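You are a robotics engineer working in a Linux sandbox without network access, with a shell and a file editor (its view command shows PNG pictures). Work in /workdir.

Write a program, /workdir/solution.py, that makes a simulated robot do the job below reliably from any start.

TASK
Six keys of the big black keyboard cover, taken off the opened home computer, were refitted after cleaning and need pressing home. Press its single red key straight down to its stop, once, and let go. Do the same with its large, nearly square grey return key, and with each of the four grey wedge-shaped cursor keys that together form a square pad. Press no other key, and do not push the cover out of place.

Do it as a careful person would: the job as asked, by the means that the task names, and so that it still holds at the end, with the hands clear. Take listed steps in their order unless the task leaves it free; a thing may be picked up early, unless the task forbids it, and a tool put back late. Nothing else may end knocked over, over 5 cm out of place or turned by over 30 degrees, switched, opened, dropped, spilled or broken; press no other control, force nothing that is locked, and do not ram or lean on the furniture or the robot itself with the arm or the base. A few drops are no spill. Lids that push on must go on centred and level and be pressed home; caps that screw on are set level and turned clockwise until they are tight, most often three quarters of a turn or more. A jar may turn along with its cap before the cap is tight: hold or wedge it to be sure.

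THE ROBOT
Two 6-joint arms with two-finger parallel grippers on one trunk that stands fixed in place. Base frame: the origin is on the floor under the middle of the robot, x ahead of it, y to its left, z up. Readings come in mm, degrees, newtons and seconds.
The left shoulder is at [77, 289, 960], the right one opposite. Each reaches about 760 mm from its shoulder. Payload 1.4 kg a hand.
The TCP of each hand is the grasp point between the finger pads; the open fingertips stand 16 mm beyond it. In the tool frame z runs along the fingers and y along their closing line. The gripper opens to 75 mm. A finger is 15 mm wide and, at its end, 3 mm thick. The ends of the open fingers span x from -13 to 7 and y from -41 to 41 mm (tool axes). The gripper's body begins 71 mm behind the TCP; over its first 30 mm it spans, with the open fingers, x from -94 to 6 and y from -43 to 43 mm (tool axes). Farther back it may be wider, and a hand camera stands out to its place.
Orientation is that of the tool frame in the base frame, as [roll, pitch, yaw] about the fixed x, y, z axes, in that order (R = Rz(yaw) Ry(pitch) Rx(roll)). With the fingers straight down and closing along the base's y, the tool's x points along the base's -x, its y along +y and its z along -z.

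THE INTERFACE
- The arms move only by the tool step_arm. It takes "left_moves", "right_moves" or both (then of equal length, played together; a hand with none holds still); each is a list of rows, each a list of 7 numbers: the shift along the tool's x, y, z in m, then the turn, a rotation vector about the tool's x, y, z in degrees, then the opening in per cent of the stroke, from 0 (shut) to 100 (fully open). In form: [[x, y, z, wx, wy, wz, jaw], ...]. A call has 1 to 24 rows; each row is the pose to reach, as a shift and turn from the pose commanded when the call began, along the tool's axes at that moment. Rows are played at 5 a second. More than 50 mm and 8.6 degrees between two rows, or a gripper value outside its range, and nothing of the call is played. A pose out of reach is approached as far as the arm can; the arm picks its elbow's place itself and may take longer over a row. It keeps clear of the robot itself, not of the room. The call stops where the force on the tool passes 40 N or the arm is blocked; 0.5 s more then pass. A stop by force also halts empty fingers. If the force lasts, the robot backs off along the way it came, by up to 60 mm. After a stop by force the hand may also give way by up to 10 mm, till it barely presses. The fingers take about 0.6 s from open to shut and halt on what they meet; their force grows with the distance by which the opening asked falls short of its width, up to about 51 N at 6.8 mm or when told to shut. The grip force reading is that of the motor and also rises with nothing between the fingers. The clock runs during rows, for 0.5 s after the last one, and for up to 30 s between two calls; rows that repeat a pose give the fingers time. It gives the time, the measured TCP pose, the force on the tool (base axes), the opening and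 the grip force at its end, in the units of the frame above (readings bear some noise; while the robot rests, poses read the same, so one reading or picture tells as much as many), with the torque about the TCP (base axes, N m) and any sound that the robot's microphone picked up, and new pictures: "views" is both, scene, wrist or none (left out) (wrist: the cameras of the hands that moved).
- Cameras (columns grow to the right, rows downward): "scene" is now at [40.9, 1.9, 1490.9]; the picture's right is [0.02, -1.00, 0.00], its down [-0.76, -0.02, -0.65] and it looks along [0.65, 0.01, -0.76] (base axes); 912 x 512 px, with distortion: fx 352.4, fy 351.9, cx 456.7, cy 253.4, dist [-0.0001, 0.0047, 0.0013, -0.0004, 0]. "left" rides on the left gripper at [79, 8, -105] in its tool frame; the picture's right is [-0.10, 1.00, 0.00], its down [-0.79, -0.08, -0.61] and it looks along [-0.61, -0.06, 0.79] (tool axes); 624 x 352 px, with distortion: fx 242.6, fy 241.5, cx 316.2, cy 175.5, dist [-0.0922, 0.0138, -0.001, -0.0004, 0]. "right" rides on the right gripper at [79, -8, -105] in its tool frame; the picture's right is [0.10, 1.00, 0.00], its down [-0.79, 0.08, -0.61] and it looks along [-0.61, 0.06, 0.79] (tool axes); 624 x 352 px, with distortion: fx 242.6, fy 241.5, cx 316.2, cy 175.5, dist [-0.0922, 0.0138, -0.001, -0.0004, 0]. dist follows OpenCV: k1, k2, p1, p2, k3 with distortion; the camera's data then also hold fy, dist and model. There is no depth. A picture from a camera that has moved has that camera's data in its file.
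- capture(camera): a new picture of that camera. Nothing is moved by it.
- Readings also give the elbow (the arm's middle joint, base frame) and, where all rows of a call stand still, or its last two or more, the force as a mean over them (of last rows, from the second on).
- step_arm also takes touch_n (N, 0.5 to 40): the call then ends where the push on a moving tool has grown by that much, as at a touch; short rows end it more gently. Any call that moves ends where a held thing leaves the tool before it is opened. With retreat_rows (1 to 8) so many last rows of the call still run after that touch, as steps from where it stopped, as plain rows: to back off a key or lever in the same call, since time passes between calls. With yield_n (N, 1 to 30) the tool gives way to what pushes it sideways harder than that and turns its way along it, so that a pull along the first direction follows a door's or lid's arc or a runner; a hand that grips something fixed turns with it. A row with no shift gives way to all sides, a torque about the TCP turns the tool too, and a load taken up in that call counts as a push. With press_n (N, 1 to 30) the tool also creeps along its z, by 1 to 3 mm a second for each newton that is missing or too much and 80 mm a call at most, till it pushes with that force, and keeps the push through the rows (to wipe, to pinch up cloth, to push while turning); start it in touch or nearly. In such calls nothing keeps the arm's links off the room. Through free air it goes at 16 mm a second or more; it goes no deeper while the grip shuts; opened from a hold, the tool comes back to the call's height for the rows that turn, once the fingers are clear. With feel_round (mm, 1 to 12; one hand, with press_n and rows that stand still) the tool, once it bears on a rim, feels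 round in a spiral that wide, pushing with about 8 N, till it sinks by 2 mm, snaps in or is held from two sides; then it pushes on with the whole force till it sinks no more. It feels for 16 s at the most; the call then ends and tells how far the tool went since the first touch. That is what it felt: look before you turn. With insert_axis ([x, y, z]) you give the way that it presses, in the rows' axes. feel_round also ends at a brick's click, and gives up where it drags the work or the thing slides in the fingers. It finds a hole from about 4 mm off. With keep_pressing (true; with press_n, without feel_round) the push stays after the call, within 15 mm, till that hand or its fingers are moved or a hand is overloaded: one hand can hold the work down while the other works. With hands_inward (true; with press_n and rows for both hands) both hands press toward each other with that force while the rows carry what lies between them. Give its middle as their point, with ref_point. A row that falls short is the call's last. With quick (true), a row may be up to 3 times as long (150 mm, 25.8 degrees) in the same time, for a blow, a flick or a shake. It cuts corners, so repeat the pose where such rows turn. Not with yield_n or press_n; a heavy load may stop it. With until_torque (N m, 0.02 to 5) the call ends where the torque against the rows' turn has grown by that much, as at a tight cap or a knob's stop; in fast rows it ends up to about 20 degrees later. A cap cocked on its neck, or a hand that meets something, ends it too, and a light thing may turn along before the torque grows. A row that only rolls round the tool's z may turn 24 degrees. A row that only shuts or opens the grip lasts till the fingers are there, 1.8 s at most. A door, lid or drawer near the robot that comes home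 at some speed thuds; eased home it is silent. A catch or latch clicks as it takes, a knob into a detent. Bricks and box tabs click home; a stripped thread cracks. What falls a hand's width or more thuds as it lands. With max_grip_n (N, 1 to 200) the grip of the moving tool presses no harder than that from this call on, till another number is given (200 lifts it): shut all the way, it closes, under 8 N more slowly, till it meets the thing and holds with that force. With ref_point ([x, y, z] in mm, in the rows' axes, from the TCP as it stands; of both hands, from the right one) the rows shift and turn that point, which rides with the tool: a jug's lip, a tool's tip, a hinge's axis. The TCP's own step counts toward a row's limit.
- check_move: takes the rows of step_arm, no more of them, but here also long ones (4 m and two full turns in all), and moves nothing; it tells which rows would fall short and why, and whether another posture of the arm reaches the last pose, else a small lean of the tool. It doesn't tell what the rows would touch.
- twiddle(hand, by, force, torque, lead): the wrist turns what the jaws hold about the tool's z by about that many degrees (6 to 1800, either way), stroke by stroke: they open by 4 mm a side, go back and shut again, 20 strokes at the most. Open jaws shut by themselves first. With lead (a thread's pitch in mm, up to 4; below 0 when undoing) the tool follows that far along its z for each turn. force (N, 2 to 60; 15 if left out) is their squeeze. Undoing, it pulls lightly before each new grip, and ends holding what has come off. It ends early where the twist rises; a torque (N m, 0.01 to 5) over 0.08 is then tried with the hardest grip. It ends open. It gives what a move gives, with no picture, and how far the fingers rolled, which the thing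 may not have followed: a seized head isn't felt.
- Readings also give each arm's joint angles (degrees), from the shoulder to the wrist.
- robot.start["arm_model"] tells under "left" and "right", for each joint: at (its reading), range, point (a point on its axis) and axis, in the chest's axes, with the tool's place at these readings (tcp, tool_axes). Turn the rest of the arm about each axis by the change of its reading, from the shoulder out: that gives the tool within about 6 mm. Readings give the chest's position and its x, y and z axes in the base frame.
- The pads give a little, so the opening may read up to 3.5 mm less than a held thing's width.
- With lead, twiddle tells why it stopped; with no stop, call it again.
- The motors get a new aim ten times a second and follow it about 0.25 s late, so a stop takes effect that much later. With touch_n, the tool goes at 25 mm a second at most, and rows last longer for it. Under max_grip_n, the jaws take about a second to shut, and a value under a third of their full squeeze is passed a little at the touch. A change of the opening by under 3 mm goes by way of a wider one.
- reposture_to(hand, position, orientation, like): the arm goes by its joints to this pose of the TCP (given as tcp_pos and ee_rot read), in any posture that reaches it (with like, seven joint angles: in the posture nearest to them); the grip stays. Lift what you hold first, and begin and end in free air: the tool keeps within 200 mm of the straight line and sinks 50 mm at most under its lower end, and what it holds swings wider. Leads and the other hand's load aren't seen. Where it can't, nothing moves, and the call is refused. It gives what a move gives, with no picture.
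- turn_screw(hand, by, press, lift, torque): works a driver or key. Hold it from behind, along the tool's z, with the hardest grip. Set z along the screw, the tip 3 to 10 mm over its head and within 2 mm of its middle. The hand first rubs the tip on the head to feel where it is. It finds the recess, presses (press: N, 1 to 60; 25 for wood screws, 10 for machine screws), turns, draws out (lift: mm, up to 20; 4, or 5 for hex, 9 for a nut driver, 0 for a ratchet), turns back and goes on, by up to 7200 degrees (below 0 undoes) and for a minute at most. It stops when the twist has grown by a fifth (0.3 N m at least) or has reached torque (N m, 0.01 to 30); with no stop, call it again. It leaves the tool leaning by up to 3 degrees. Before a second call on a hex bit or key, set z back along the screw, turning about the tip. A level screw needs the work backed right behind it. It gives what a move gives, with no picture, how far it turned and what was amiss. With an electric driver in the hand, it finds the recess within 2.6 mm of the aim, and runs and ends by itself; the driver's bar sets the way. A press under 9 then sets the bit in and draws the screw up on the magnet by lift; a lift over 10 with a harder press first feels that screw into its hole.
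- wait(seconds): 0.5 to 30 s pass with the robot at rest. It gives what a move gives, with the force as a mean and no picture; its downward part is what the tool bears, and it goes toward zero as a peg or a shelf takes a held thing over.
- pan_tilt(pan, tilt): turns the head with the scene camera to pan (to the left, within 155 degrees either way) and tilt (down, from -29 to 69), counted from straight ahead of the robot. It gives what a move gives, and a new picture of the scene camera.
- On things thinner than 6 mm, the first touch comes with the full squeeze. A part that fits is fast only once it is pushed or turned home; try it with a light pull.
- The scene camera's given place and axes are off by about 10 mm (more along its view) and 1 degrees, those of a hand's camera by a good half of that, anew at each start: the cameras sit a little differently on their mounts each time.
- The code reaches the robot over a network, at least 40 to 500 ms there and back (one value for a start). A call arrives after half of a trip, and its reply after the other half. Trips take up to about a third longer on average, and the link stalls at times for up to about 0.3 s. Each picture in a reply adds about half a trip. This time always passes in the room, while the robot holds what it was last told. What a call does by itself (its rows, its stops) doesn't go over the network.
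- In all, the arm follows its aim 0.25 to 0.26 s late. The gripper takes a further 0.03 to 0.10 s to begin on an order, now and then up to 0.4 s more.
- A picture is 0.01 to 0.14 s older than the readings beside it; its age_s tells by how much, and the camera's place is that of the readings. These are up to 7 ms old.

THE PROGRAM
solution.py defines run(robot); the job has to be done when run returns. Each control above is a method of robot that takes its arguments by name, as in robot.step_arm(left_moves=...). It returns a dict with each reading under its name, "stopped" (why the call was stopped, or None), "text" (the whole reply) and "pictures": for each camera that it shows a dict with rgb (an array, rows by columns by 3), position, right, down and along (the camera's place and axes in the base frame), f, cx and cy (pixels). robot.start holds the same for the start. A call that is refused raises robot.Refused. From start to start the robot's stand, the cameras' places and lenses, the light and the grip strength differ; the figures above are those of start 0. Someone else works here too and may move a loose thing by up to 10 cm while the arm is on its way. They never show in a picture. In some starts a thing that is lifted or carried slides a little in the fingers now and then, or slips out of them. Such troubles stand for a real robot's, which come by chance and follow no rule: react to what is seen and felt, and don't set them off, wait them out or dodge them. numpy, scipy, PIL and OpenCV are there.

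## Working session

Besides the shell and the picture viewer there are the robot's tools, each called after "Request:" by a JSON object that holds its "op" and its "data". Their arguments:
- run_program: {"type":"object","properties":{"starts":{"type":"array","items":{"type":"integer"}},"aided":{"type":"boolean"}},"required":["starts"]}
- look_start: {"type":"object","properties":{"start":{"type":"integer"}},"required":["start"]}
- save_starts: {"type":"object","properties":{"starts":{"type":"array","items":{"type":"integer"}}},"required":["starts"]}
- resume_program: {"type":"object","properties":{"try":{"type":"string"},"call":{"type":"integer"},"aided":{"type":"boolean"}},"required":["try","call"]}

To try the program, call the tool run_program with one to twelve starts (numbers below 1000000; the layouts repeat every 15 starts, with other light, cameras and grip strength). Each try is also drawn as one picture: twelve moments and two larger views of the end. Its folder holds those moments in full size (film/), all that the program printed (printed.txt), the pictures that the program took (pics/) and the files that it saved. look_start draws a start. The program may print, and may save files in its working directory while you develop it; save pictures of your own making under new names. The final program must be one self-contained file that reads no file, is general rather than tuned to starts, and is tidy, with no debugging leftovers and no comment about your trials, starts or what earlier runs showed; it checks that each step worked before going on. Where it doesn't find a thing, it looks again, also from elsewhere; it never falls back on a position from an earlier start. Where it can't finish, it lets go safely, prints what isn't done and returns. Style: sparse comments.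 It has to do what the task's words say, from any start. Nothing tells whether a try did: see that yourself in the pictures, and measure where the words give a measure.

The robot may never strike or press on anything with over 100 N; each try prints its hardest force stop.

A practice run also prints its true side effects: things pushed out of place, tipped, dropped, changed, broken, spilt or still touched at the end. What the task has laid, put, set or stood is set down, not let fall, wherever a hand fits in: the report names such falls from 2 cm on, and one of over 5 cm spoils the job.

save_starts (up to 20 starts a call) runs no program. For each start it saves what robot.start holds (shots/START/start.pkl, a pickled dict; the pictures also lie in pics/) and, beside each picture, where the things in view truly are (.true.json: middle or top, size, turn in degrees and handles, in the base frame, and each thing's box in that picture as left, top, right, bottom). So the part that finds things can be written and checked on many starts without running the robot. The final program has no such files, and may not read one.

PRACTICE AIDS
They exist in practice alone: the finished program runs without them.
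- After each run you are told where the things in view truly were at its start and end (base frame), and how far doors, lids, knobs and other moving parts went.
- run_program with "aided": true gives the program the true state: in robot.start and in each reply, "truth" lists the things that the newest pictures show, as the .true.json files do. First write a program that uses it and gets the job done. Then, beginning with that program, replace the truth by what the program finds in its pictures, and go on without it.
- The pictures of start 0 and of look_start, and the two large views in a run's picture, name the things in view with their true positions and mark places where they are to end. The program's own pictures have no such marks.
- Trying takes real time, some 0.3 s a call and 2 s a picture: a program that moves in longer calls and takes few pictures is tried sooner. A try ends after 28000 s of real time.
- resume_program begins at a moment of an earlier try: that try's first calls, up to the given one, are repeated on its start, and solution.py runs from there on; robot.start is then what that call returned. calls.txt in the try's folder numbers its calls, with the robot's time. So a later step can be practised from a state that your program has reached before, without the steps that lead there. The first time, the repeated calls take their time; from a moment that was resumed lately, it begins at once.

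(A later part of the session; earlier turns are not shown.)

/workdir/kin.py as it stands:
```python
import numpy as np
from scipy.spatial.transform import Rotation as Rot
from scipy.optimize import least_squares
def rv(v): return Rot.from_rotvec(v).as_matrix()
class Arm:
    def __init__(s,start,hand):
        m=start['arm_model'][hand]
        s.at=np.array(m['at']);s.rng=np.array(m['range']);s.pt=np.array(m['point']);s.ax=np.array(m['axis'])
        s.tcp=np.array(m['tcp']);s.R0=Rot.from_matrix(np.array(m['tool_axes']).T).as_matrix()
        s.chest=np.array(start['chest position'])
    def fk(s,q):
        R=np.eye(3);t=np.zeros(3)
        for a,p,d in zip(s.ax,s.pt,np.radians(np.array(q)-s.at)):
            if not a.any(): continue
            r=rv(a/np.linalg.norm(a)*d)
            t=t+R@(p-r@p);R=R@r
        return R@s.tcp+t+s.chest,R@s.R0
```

View /workdir/v/b.png

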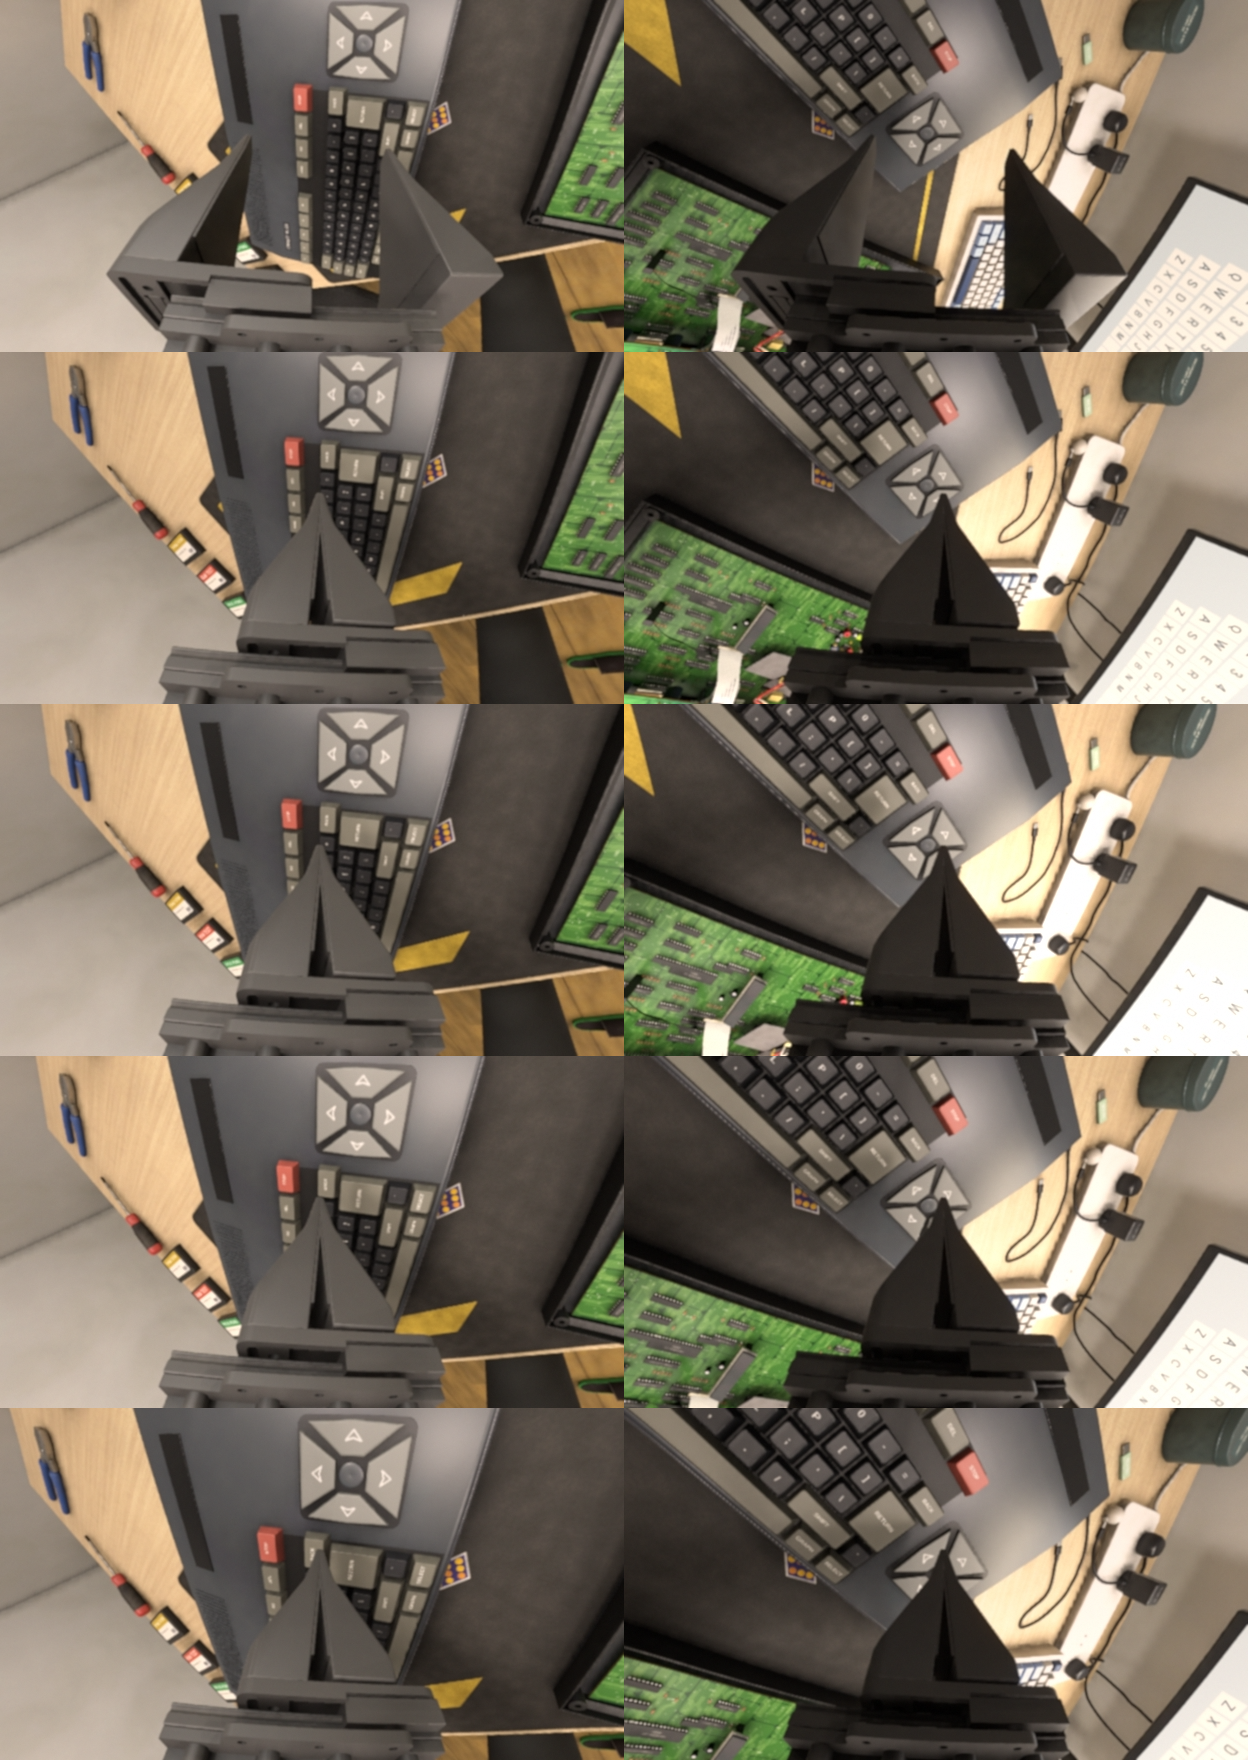

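View /workdir/v/a.png

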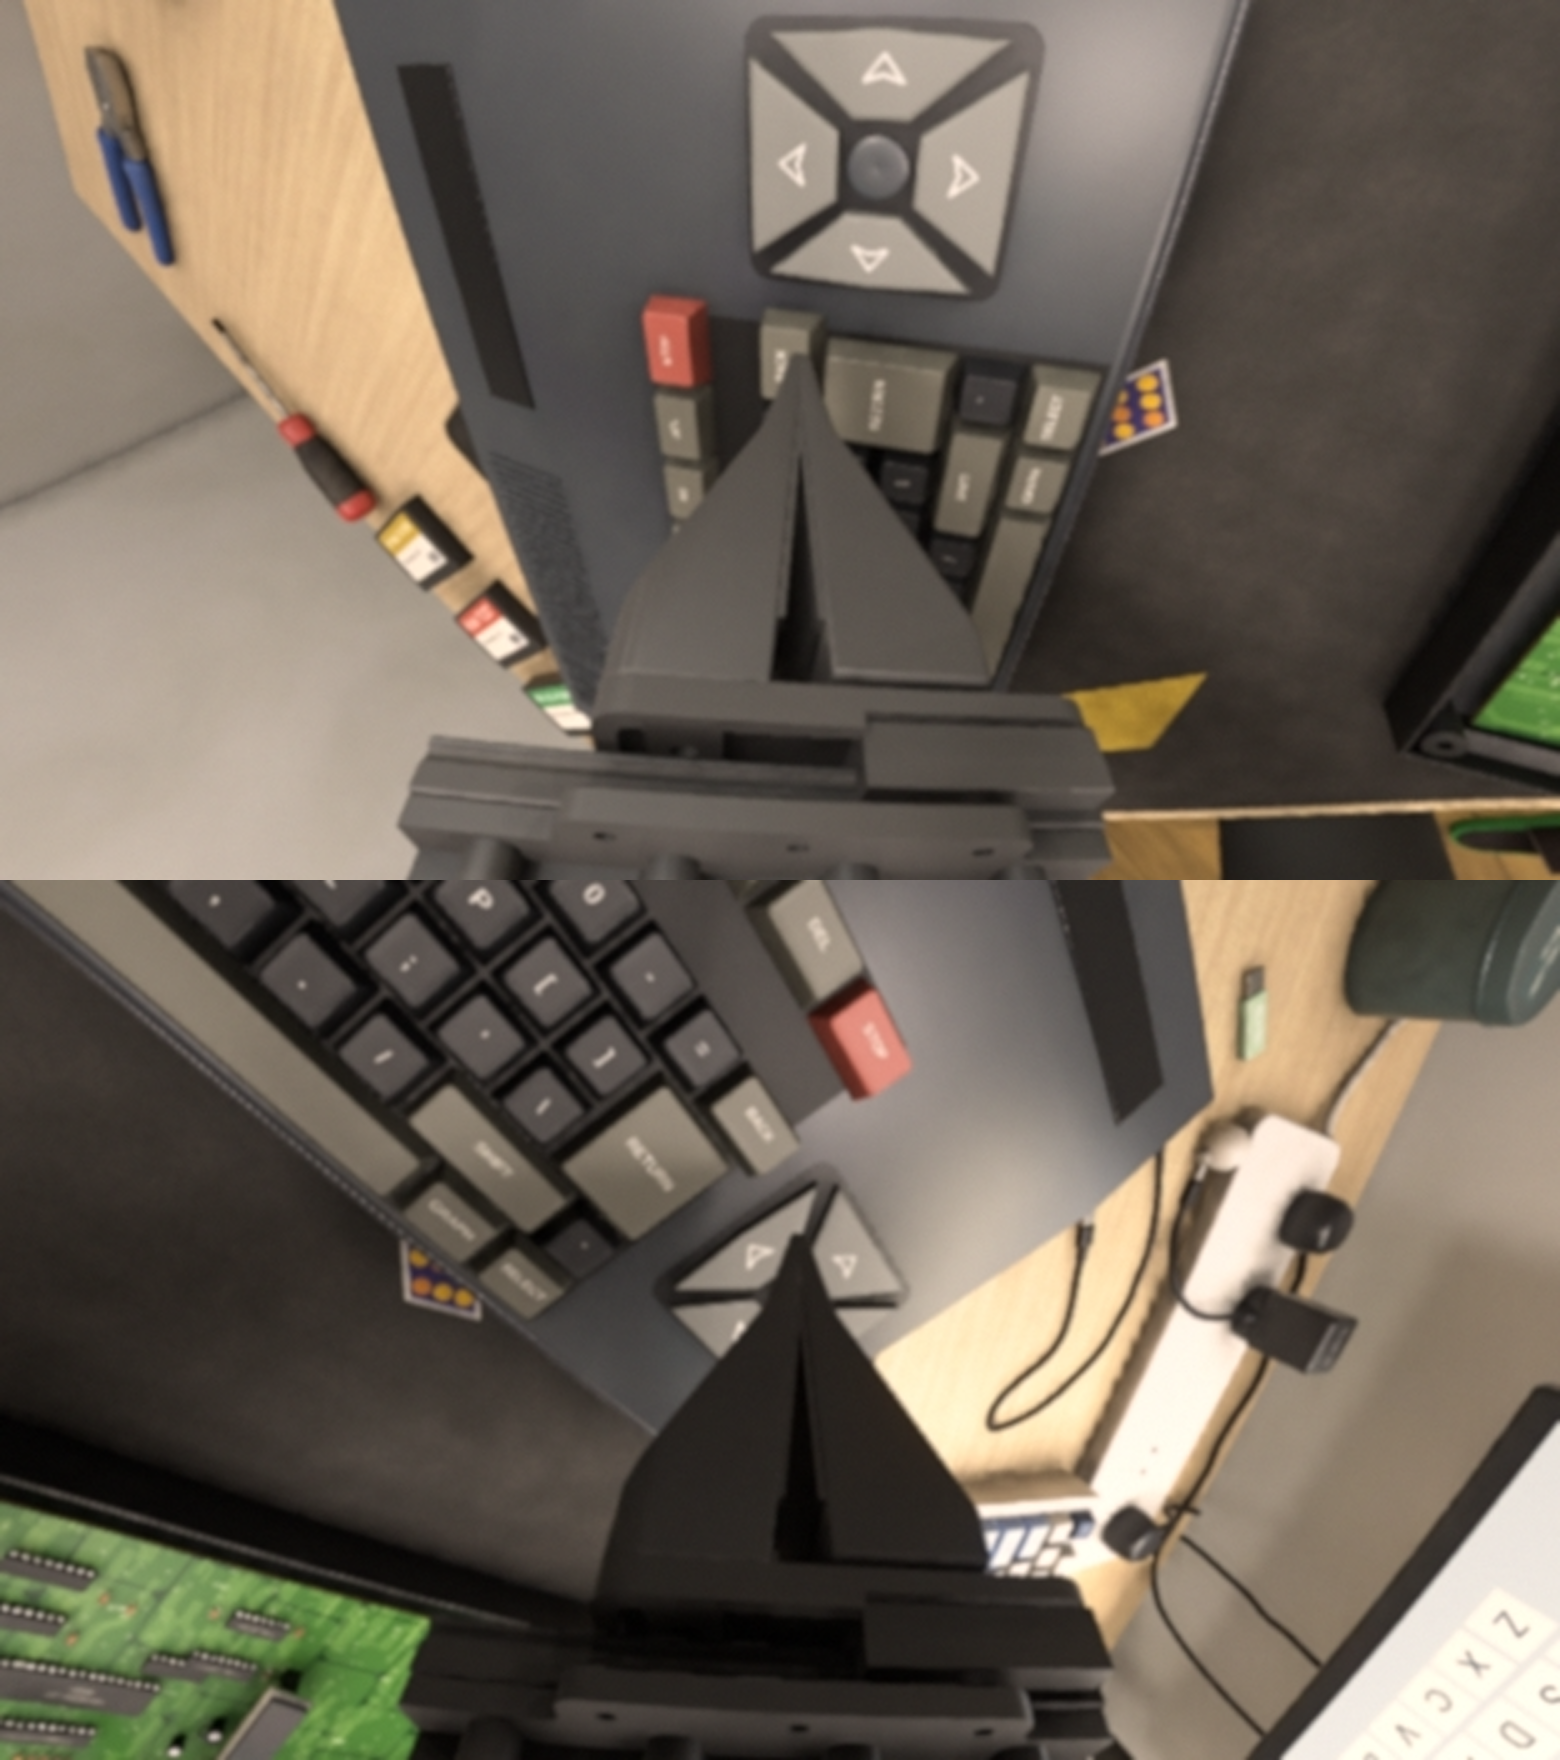

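```bash
cd /workdir; cat > dev.py <<'E'
import numpy as np, pickle, os, sys
from scipy.spatial.transform import Rotation as Rot
from scipy.optimize import least_squares
from kin import *
np.set_printoptions(precision=1,suppress=True,linewidth=200)
N=np.array([.13,.14,-.98]);N/=np.linalg.norm(N)
def plan(A,P,j7,n=N,j4=38):
    def f(x):
        q=[x[0],x[1],0,x[2],x[3],x[4],j7];p,R=A.fk(q)
        return np.r_[p+16*R[:,2]-P,(R[:,2]-n)*3]
    x=least_squares(f,[30,40,100,40,90],bounds=([-148,-88,j4,-88,2],[173,118,170,88,178])).x
    q=[x[0],x[1],0,x[2],x[3],x[4],j7]
    return (q,)+A.fk(q)
def eul(R): return list(Rot.from_matrix(R).as_euler('xyz',degrees=True))
class Log:
    def __init__(s,robot): s.robot=robot;s.log=[('start',{},robot.start)];s.hand='right'
    def __call__(s,tag,fn,**kw):
        r=getattr(s.robot,fn)(**kw);h=s.hand
        s.log.append((tag,kw,r))
        if 'clock' in r and h+'_tcp_pos' in r: print(len(s.log)-1,tag,r['clock'],r['stopped'],r[h+'_tcp_pos'],r[h+'_ee_rot'],r[h+'_ft_force'],r.get(h+'_mean force'),r[h+'_joint angles'],r[h+'_gripper_width'])
        return r
    def save(s): pickle.dump(s.log,open('log.pkl','wb'))
E
cat > solution.py <<'E'
import sys; sys.path.insert(0,'/workdir')
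from dev import *
def run(robot):
    L=Log(robot);S=robot.start
    T={t['name']:np.array(t['centre']) for t in S['truth']}
    U=np.array([.7071,-.7071,0]);U-=N*(U@N);V=np.cross(-N,U)
    O=T['computer return key']
    try:
        L('left','reposture_to',hand='left',position=[270,450,1020],orientation=[180,0,180])
        L('right','reposture_to',hand='right',position=[270,-450,1020],orientation=[180,0,180])
        L('scene','pan_tilt',pan=8,tilt=54)
        for hand,views in (('left',[(-220,10,0,60),(-150,10,0,60),(-100,20,60,50),(-30,10,70,50),(20,10,70,45),(70,20,70,45),(30,50,-100,45),(-30,20,-100,45)]),
                           ('right',[(40,20,-105,45),(0,20,-105,35),(-40,30,-105,35),(-110,20,-105,50),(-180,20,-105,50),(40,20,70,40),(20,40,-60,50)])):
            A=Arm(S,hand);L.hand=hand
            for u,v,j7,h in views:
                q,p,R=plan(A,O+U*u+V*v-N*(h+15),j7)
                L('up','reposture_to',hand=hand,position=list(p-N*70),orientation=eul(R),like=q)
                d=R.T@N*.07
                L('view','step_arm',**{hand+'_moves':[[*(d*min(1,(i+1)/6)),0,0,0,0] for i in range(8)]},views='wrist')
                L('up','step_arm',**{hand+'_moves':[[*(-d*(i+1)/4),0,0,0,0] for i in range(4)]})
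            if hand=='left': L('left','reposture_to',hand='left',position=[270,450,1020],orientation=[180,0,180])
        for i in range(12): L('wait','wait',seconds=.5)
        for ax in (N,U,V):
          for s in (1,-1):
            for i in range(8):
                d=R.T@ax*.002*s
                L(f'step {ax*s*2}','step_arm',right_moves=[[*d,0,0,0,0]]*2)
            for i in range(3): L('wait','wait',seconds=1)
    finally: L.save()
E
```

```text
(no output)
```

Request:
{"op": "run_program", "data": {"starts": [1], "aided": true}}

```text
start 1: the program crashed; ended at 20 s after 13 calls; force stops 0; side effects: none; picture: runs/003_start1/film.png
truly, at the start (base frame, mm): computer second stop key middle [619.0, 87.0, 802.0], slid to -0.0 (shut 0.0, open 4.0); computer return key middle [569.0, 48.0, 790.0], slid to -0.0 (shut 0.0, open 4.0); computer cursor up key middle [635.0, 25.0, 793.0], slid to -0.0 (shut 0.0, open 4.0); computer cursor right key middle [635.0, -5.0, 789.0], slid to -0.0 (shut 0.0, open 4.0); computer cursor down key middle [605.0, -6.0, 785.0], slid to -0.0 (shut 0.0, open 4.0); computer cursor left key middle [604.0, 25.0, 789.0], slid to -0.0 (shut 0.0, open 4.0); computer second shift key middle [365.0, 208.0, 784.0], slid to -0.0 (shut 0.0, open 4.0); computer caps key middle [379.0, 168.0, 780.0], slid to -0.0 (shut 0.0, open 4.0); computer ctrl key middle [375.0, 225.0, 788.0], slid to -0.0 (shut 0.0, open 4.0); computer letter z key middle [387.0, 187.0, 784.0], slid to -0.0 (shut 0.0, open 4.0); computer letter a key middle [393.0, 207.0, 788.0], slid to -0.0 (shut 0.0, open 4.0); computer letter x key middle [401.0, 173.0, 784.0], slid to -0.0 (shut 0.0, open 4.0); computer code key middle [396.0,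 152.0, 780.0], slid to -0.0 (shut 0.0, open 4.0); computer tab key middle [388.0, 238.0, 791.0], slid to -0.0 (shut 0.0, open 4.0); computer letter s key middle [407.0, 193.0, 788.0], slid to -0.0 (shut 0.0, open 4.0); computer letter q key middle [407.0, 220.0, 791.0], slid to -0.0 (shut 0.0, open 4.0)
truly, at the end (base frame, mm): computer second stop key middle [619.0, 87.0, 802.0], slid to -0.0 (shut 0.0, open 4.0); computer return key middle [569.0, 48.0, 790.0], slid to -0.0 (shut 0.0, open 4.0); computer cursor up key middle [635.0, 25.0, 793.0], slid to -0.0 (shut 0.0, open 4.0); computer cursor right key middle [635.0, -5.0, 789.0], slid to -0.0 (shut 0.0, open 4.0); computer cursor down key middle [605.0, -6.0, 785.0], slid to -0.0 (shut 0.0, open 4.0); computer cursor left key middle [604.0, 25.0, 789.0], slid to -0.0 (shut 0.0, open 4.0); computer eight key middle [523.0, 132.0, 795.0], slid to -0.0 (shut 0.0, open 4.0); computer seven key middle [510.0, 145.0, 795.0], slid to -0.0 (shut 0.0, open 4.0); computer letter i key middle [502.0, 127.0, 791.0], slid to -0.0 (shut 0.0, open 4.0); computer letter o key middle [515.0, 113.0, 791.0], slid to -0.0 (shut 0.0, open 4.0); computer letter u key middle [488.0, 140.0, 791.0], slid to -0.0 (shut 0.0, open 4.0); computer nine key middle [537.0, 118.0, 795.0], slid to -0.0 (shut 0.0, open 4.0); computer six key middle [496.0, 158.0, 795.0], slid to -0.0 (shut 0.0, open 4.0); computer letter k key middle [489.0, 113.0, 788.0], slid to -0.0 (shut 0.0, open 4.0); computer letter l key middle [502.0, 100.0, 788.0], slid to -0.0 (shut 0.0, open 4.0); computer letter p key middle [529.0, 100.0, 791.0], slid to -0.0 (shut 0.0, open 4.0)
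truly, parts that move: computer second stop key slides from 0 (shut) to 4 (open) mm: -0 at the start, -0 to -0 on the way, -0 at the end; computer return key slides from 0 (shut) to 4 (open) mm: -0 at the start, -0 to -0 on the way, -0 at the end; computer cursor up key slides from 0 (shut) to 4 (open) mm: -0 at the start, -0 to -0 on the way, -0 at the end; computer cursor right key slides from 0 (shut) to 4 (open) mm: -0 at the start, -0 to -0 on the way, -0 at the end; computer cursor down key slides from 0 (shut) to 4 (open) mm: -0 at the start, -0 to -0 on the way, -0 at the end; computer cursor left key slides from 0 (shut) to 4 (open) mm: -0 at the start, -0 to -0 on the way, -0 at the end; computer second shift key slides from 0 (shut) to 4 (open) mm: -0 at the start, -0 to -0 on the way, -0 at the end; computer caps key slides from 0 (shut) to 4 (open) mm: -0 at the start, -0 to -0 on the way, -0 at the end
1 left 1.5 None [312.6, -113.4, 981.5] [179.5, 0.0, -179.9] [-0.7, -0.6, -0.2] None [31.9, 17.0, 0.0, 84.7, 78.0, 89.5, 31.8] 74.9
2 right 3.0 None [273.0, -451.9, 1019.0] [-179.8, 0.0, 180.0] [2.2, 0.0, 1.2] None [-30.5, 6.3, 0.0, 89.1, 84.5, 90.2, -30.5] 74.9
3 scene 4.2 None [272.7, -452.2, 1019.0] [-179.8, -0.1, 179.9] [3.0, -0.9, 1.3] None [-30.5, 6.2, 0.0, 89.1, 84.6, 90.2, -30.4] 74.9
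4 up 5.7 None [397.3, 186.3, 953.4] [170.2, 4.5, 158.6] [-8.1, 2.8, -3.1] None [23.1, 24.5, 0.0, 80.7, 70.6, 100.0, 1.7] 75.1
5 view 7.8 None [408.4, 195.4, 888.5] [170.0, 4.8, 159.0] [0.2, -0.2, 1.6] [-0.1, -0.32, 1.56] [21.3, 27.7, 0.0, 90.9, 56.6, 100.0, 0.2] 0.0
6 up 9.3 None [398.6, 189.1, 946.1] [170.1, 3.3, 158.7] [1.8, -0.5, -1.0] None [22.6, 25.8, 0.0, 80.7, 70.5, 100.0, 1.3] 0.0
7 up 10.5 None [448.1, 139.3, 953.6] [169.8, 3.7, 155.2] [-8.1, 5.4, -2.4] None [26.4, 42.9, 0.0, 51.8, 82.0, 100.3, 1.6] 0.0
8 view 12.7 None [457.4, 145.8, 887.7] [169.7, 4.1, 155.4] [0.0, 0.0, 1.5] [1.13, -1.19, 1.66] [25.2, 43.5, 0.0, 65.7, 66.9, 100.3, 0.5] 0.0
9 up 14.1 None [448.6, 139.3, 949.0] [169.8, 3.3, 155.1] [-2.1, 2.0, -1.5] None [26.3, 43.4, 0.0, 51.9, 81.7, 100.3, 1.4] 0.0
10 up 15.3 None [490.3, 111.4, 942.0] [178.8, 11.1, -141.2] [7.7, -3.3, 2.0] None [22.7, 52.4, 0.0, 36.2, 87.2, 100.3, 61.2] 0.0
11 view 17.7 None [499.5, 121.0, 873.9] [178.7, 11.2, -140.8] [2.2, -1.4, 1.1] [4.45, -2.57, 1.6] [21.2, 51.1, 0.0, 54.1, 70.4, 100.4, 60.2] 0.0
12 up 19.2 None [491.2, 114.7, 944.9] [179.1, 11.3, -141.0] [-12.3, 6.3, -4.4] None [22.3, 51.8, 0.0, 36.6, 86.9, 100.4, 60.9] 0.0
Traceback (most recent call last):
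  File "solution.py", line 17, in run
    L('up','reposture_to',hand=hand,position=list(p-N*70),orientation=eul(R),like=q)
    ~^^^^^^^^^^^^^^^^^^^^^^^^^^^^^^^^^^^^^^^^^^^^^^^^^^^^^^^^^^^^^^^^^^^^^^^^^^^^^^^
  File "/workdir/dev.py", line 18, in __call__
    r=getattr(s.robot,fn)(**kw);h=s.hand
Refused: it found no way there; nothing moved
```

```bash
cd /workdir; cat >> dev.py <<'E'
def plan(A,P,j7,n=N,j4=38):
    def f(x):
        q=[x[0],x[1],0,x[2],x[3],x[4],j7];p,R=A.fk(q)
        return np.r_[p+16*R[:,2]-P,(R[:,2]-n)*3]
    x=least_squares(f,[30,40,100,40,90],bounds=([-148,-88,j4,-88,2],[173,118,170,80,178])).x
    q=[x[0],x[1],0,x[2],x[3],x[4],j7]
    return (q,)+A.fk(q)
def rows(p0,R0,p1,R1,n,hold=0,jaw=0):
    d=R0.T@(p1-p0)/1000;w=Rot.from_matrix(R0.T@R1).as_rotvec(degrees=True)
    return [[*map(float,d*min(1,(i+1)/n)),*map(float,w*min(1,(i+1)/n)),jaw] for i in range(n+hold)]
E
python3 - <<'E'
s=open('/workdir/solution.py').read()
a=s.index("                L('up','reposture_to'");b=s.index("            if hand=='left'")
s=s[:a]+"""                q2,p2,R2=plan(A,O+U*u+V*v-N*(h+85),j7)
                L('up','reposture_to',hand=hand,position=list(p2),orientation=eul(R2),like=q2)
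                L('view','step_arm',**{hand+'_moves':rows(p2,R2,p,R,6,2)},views='wrist')
                L('up','step_arm',**{hand+'_moves':rows(p,R,p2,R2,4)})
"""+s[b:]
s=s.replace("        for i in range(12): L(","        L('view','step_arm',right_moves=rows(p2,R2,p,R,6,2))\n        for i in range(12): L(")
open('/workdir/solution.py','w').write(s)
E
```

```text
(no output)
```

Request:
{"op": "run_program", "data": {"starts": [1], "aided": true}}

```text
start 1: the program ran to its end; ended at 172 s after 128 calls; force stops 0; side effects: none; picture: runs/004_start1/film.png
truly, at the start (base frame, mm): computer second stop key middle [619.0, 87.0, 802.0], slid to -0.0 (shut 0.0, open 4.0); computer return key middle [569.0, 48.0, 790.0], slid to -0.0 (shut 0.0, open 4.0); computer cursor up key middle [635.0, 25.0, 793.0], slid to -0.0 (shut 0.0, open 4.0); computer cursor right key middle [635.0, -5.0, 789.0], slid to -0.0 (shut 0.0, open 4.0); computer cursor down key middle [605.0, -6.0, 785.0], slid to -0.0 (shut 0.0, open 4.0); computer cursor left key middle [604.0, 25.0, 789.0], slid to -0.0 (shut 0.0, open 4.0); computer second shift key middle [365.0, 208.0, 784.0], slid to -0.0 (shut 0.0, open 4.0); computer caps key middle [379.0, 168.0, 780.0], slid to -0.0 (shut 0.0, open 4.0); computer ctrl key middle [375.0, 225.0, 788.0], slid to -0.0 (shut 0.0, open 4.0); computer letter z key middle [387.0, 187.0, 784.0], slid to -0.0 (shut 0.0, open 4.0); computer letter a key middle [393.0, 207.0, 788.0], slid to -0.0 (shut 0.0, open 4.0); computer letter x key middle [401.0, 173.0, 784.0], slid to -0.0 (shut 0.0, open 4.0); computer code key middle [396.0, 152.0, 780.0], slid to -0.0 (shut 0.0, open 4.0); computer tab key middle [388.0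, 238.0, 791.0], slid to -0.0 (shut 0.0, open 4.0); computer letter s key middle [407.0, 193.0, 788.0], slid to -0.0 (shut 0.0, open 4.0); computer letter q key middle [407.0, 220.0, 791.0], slid to -0.0 (shut 0.0, open 4.0)
truly, at the end (base frame, mm): computer second stop key middle [619.0, 87.0, 802.0], slid to -0.0 (shut 0.0, open 4.0); computer return key middle [569.0, 48.0, 790.0], slid to -0.0 (shut 0.0, open 4.0); computer cursor up key middle [635.0, 25.0, 793.0], slid to -0.0 (shut 0.0, open 4.0); computer cursor right key middle [635.0, -5.0, 789.0], slid to -0.0 (shut 0.0, open 4.0); computer cursor down key middle [605.0, -6.0, 785.0], slid to -0.0 (shut 0.0, open 4.0); computer cursor left key middle [604.0, 25.0, 789.0], slid to -0.0 (shut 0.0, open 4.0); computer back key middle [595.0, 62.0, 795.0], slid to -0.0 (shut 0.0, open 4.0); computer equals key middle [578.0, 78.0, 795.0], slid to -0.0 (shut 0.0, open 4.0); computer close-bracket key middle [556.0, 73.0, 791.0], slid to -0.0 (shut 0.0, open 4.0); computer tilde key middle [554.0, 23.0, 784.0], slid to -0.0 (shut 0.0, open 4.0); computer minus key middle [564.0, 92.0, 795.0], slid to -0.0 (shut 0.0, open 4.0); computer backslash key middle [543.0, 60.0, 788.0], slid to -0.0 (shut 0.0, open 4.0); computer del key middle [599.0, 107.0, 802.0], slid to -0.0 (shut 0.0, open 4.0); computer shift key middle [532.0, 45.0, 784.0], slid to -0.0 (shut 0.0, open 4.0); computer open-bracket key middle [543.0, 87.0, 791.0], slid to -0.0 (shut 0.0, open 4.0); computer select key middle [539.0, 11.0, 780.0], slid to -0.0 (shut 0.0, open 4.0)
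truly, parts that move: computer second stop key slides from 0 (shut) to 4 (open) mm: -0 at the start, -0 to -0 on the way, -0 at the end; computer return key slides from 0 (shut) to 4 (open) mm: -0 at the start, -0 to -0 on the way, -0 at the end; computer cursor up key slides from 0 (shut) to 4 (open) mm: -0 at the start, -0 to -0 on the way, -0 at the end; computer cursor right key slides from 0 (shut) to 4 (open) mm: -0 at the start, -0 to -0 on the way, -0 at the end; computer cursor down key slides from 0 (shut) to 4 (open) mm: -0 at the start, -0 to -0 on the way, -0 at the end; computer cursor left key slides from 0 (shut) to 4 (open) mm: -0 at the start, -0 to -0 on the way, -0 at the end; computer second shift key slides from 0 (shut) to 4 (open) mm: -0 at the start, -0 to -0 on the way, -0 at the end; computer caps key slides from 0 (shut) to 4 (open) mm: -0 at the start, -0 to -0 on the way, -0 at the end
.4 0.4] 152.7 None [605.0, 54.2, 881.3] [-147.4, 19.6, -77.5] [-2.1, -2.5, 0.6] None [35.7, 73.1, 0.0, 19.2, 50.3, 87.3, -60.1] 0.0
113 step [1.4 1.4 0.4] 153.6 None [605.0, 54.3, 881.3] [-147.4, 19.6, -77.5] [-1.2, -2.4, 1.4] None [35.7, 73.1, 0.0, 19.2, 50.3, 87.3, -60.1] 0.0
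114 step [1.4 1.4 0.4] 154.4 None [605.0, 54.3, 881.3] [-147.4, 19.6, -77.5] [-2.7, -1.4, 0.4] None [35.7, 73.1, 0.0, 19.2, 50.3, 87.3, -60.1] 0.0
115 wait 156.0 None [604.9, 54.4, 881.3] [-147.4, 19.6, -77.5] [-1.8, -1.5, -0.6] [-1.84, -1.81, 0.51] [35.7, 73.1, 0.0, 19.2, 50.3, 87.3, -60.1] 0.0
116 wait 157.5 None [604.9, 54.4, 881.3] [-147.4, 19.6, -77.5] [-1.8, -1.1, 0.0] [-1.79, -1.53, 0.53] [35.7, 73.1, 0.0, 19.2, 50.3, 87.3, -60.1] 0.0
117 wait 159.1 None [604.9, 54.4, 881.2] [-147.4, 19.6, -77.5] [-1.9, -1.4, 1.0] [-1.69, -1.68, 0.7] [35.7, 73.1, 0.0, 19.2, 50.3, 87.3, -60.1] 0.0
118 step [-1.4 -1.4 -0.4] 160.0 None [601.5, 52.3, 867.8] [-148.8, 19.0, -77.9] [3.7, 2.7, -1.5] None [35.7, 72.5, 0.0, 22.7, 48.9, 87.3, -60.1] 0.0
119 step [-1.4 -1.4 -0.4] 161.0 None [598.7, 50.4, 864.5] [-149.3, 18.8, -78.1] [7.4, 4.9, 0.1] None [35.7, 70.4, 0.0, 27.4, 46.7, 87.3, -60.1] 0.0
120 step [-1.4 -1.4 -0.4] 162.0 None [597.5, 48.8, 863.9] [-149.3, 18.8, -78.1] [6.6, 4.4, -0.1] None [35.7, 68.8, 0.0, 30.7, 45.0, 87.3, -60.1] 0.0
121 step [-1.4 -1.4 -0.4] 162.9 None [596.0, 47.6, 863.5] [-149.2, 18.8, -78.1] [7.4, 5.0, -0.3] None [35.7, 67.2, 0.0, 34.0, 43.3, 87.3, -60.1] 0.0
122 step [-1.4 -1.4 -0.4] 163.9 None [595.3, 45.9, 863.9] [-149.2, 18.8, -78.1] [12.5, 9.6, 0.8] None [35.6, 66.1, 0.0, 36.1, 42.2, 87.3, -60.2] 0.0
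123 step [-1.4 -1.4 -0.4] 164.9 None [593.7, 45.3, 862.7] [-149.2, 18.8, -78.2] [6.8, 6.3, -0.2] None [35.6, 65.4, 0.0, 37.7, 41.4, 87.3, -60.1] 0.0
124 step [-1.4 -1.4 -0.4] 165.9 None [592.6, 44.2, 863.2] [-149.2, 18.8, -78.2] [8.0, 4.6, -0.6] None [35.6, 64.7, 0.0, 39.1, 40.7, 87.3, -60.1] 0.0
125 step [-1.4 -1.4 -0.4] 166.8 None [590.1, 42.3, 863.2] [-149.2, 18.8, -78.2] [7.1, 4.6, 0.0] None [35.6, 63.2, 0.0, 41.9, 39.4, 87.3, -60.1] 0.0
126 wait 168.4 None [590.1, 42.3, 863.2] [-149.2, 18.8, -78.2] [7.6, 5.0, 0.2] [7.06, 4.94, 0.05] [35.6, 63.2, 0.0, 41.9, 39.4, 87.3, -60.1] 0.0
127 wait 169.9 None [590.1, 42.2, 863.3] [-149.2, 18.8, -78.2] [7.2, 5.3, 0.0] [6.96, 5.05, -0.13] [35.6, 63.2, 0.0, 41.9, 39.4, 87.3, -60.1] 0.0
128 wait 171.5 None [590.1, 42.2, 863.3] [-149.2, 18.8, -78.2] [6.4, 4.6, -0.1] [7.07, 5.01, 0.01] [35.6, 63.2, 0.0, 41.9, 39.4, 87.3, -60.1] 0.0
```

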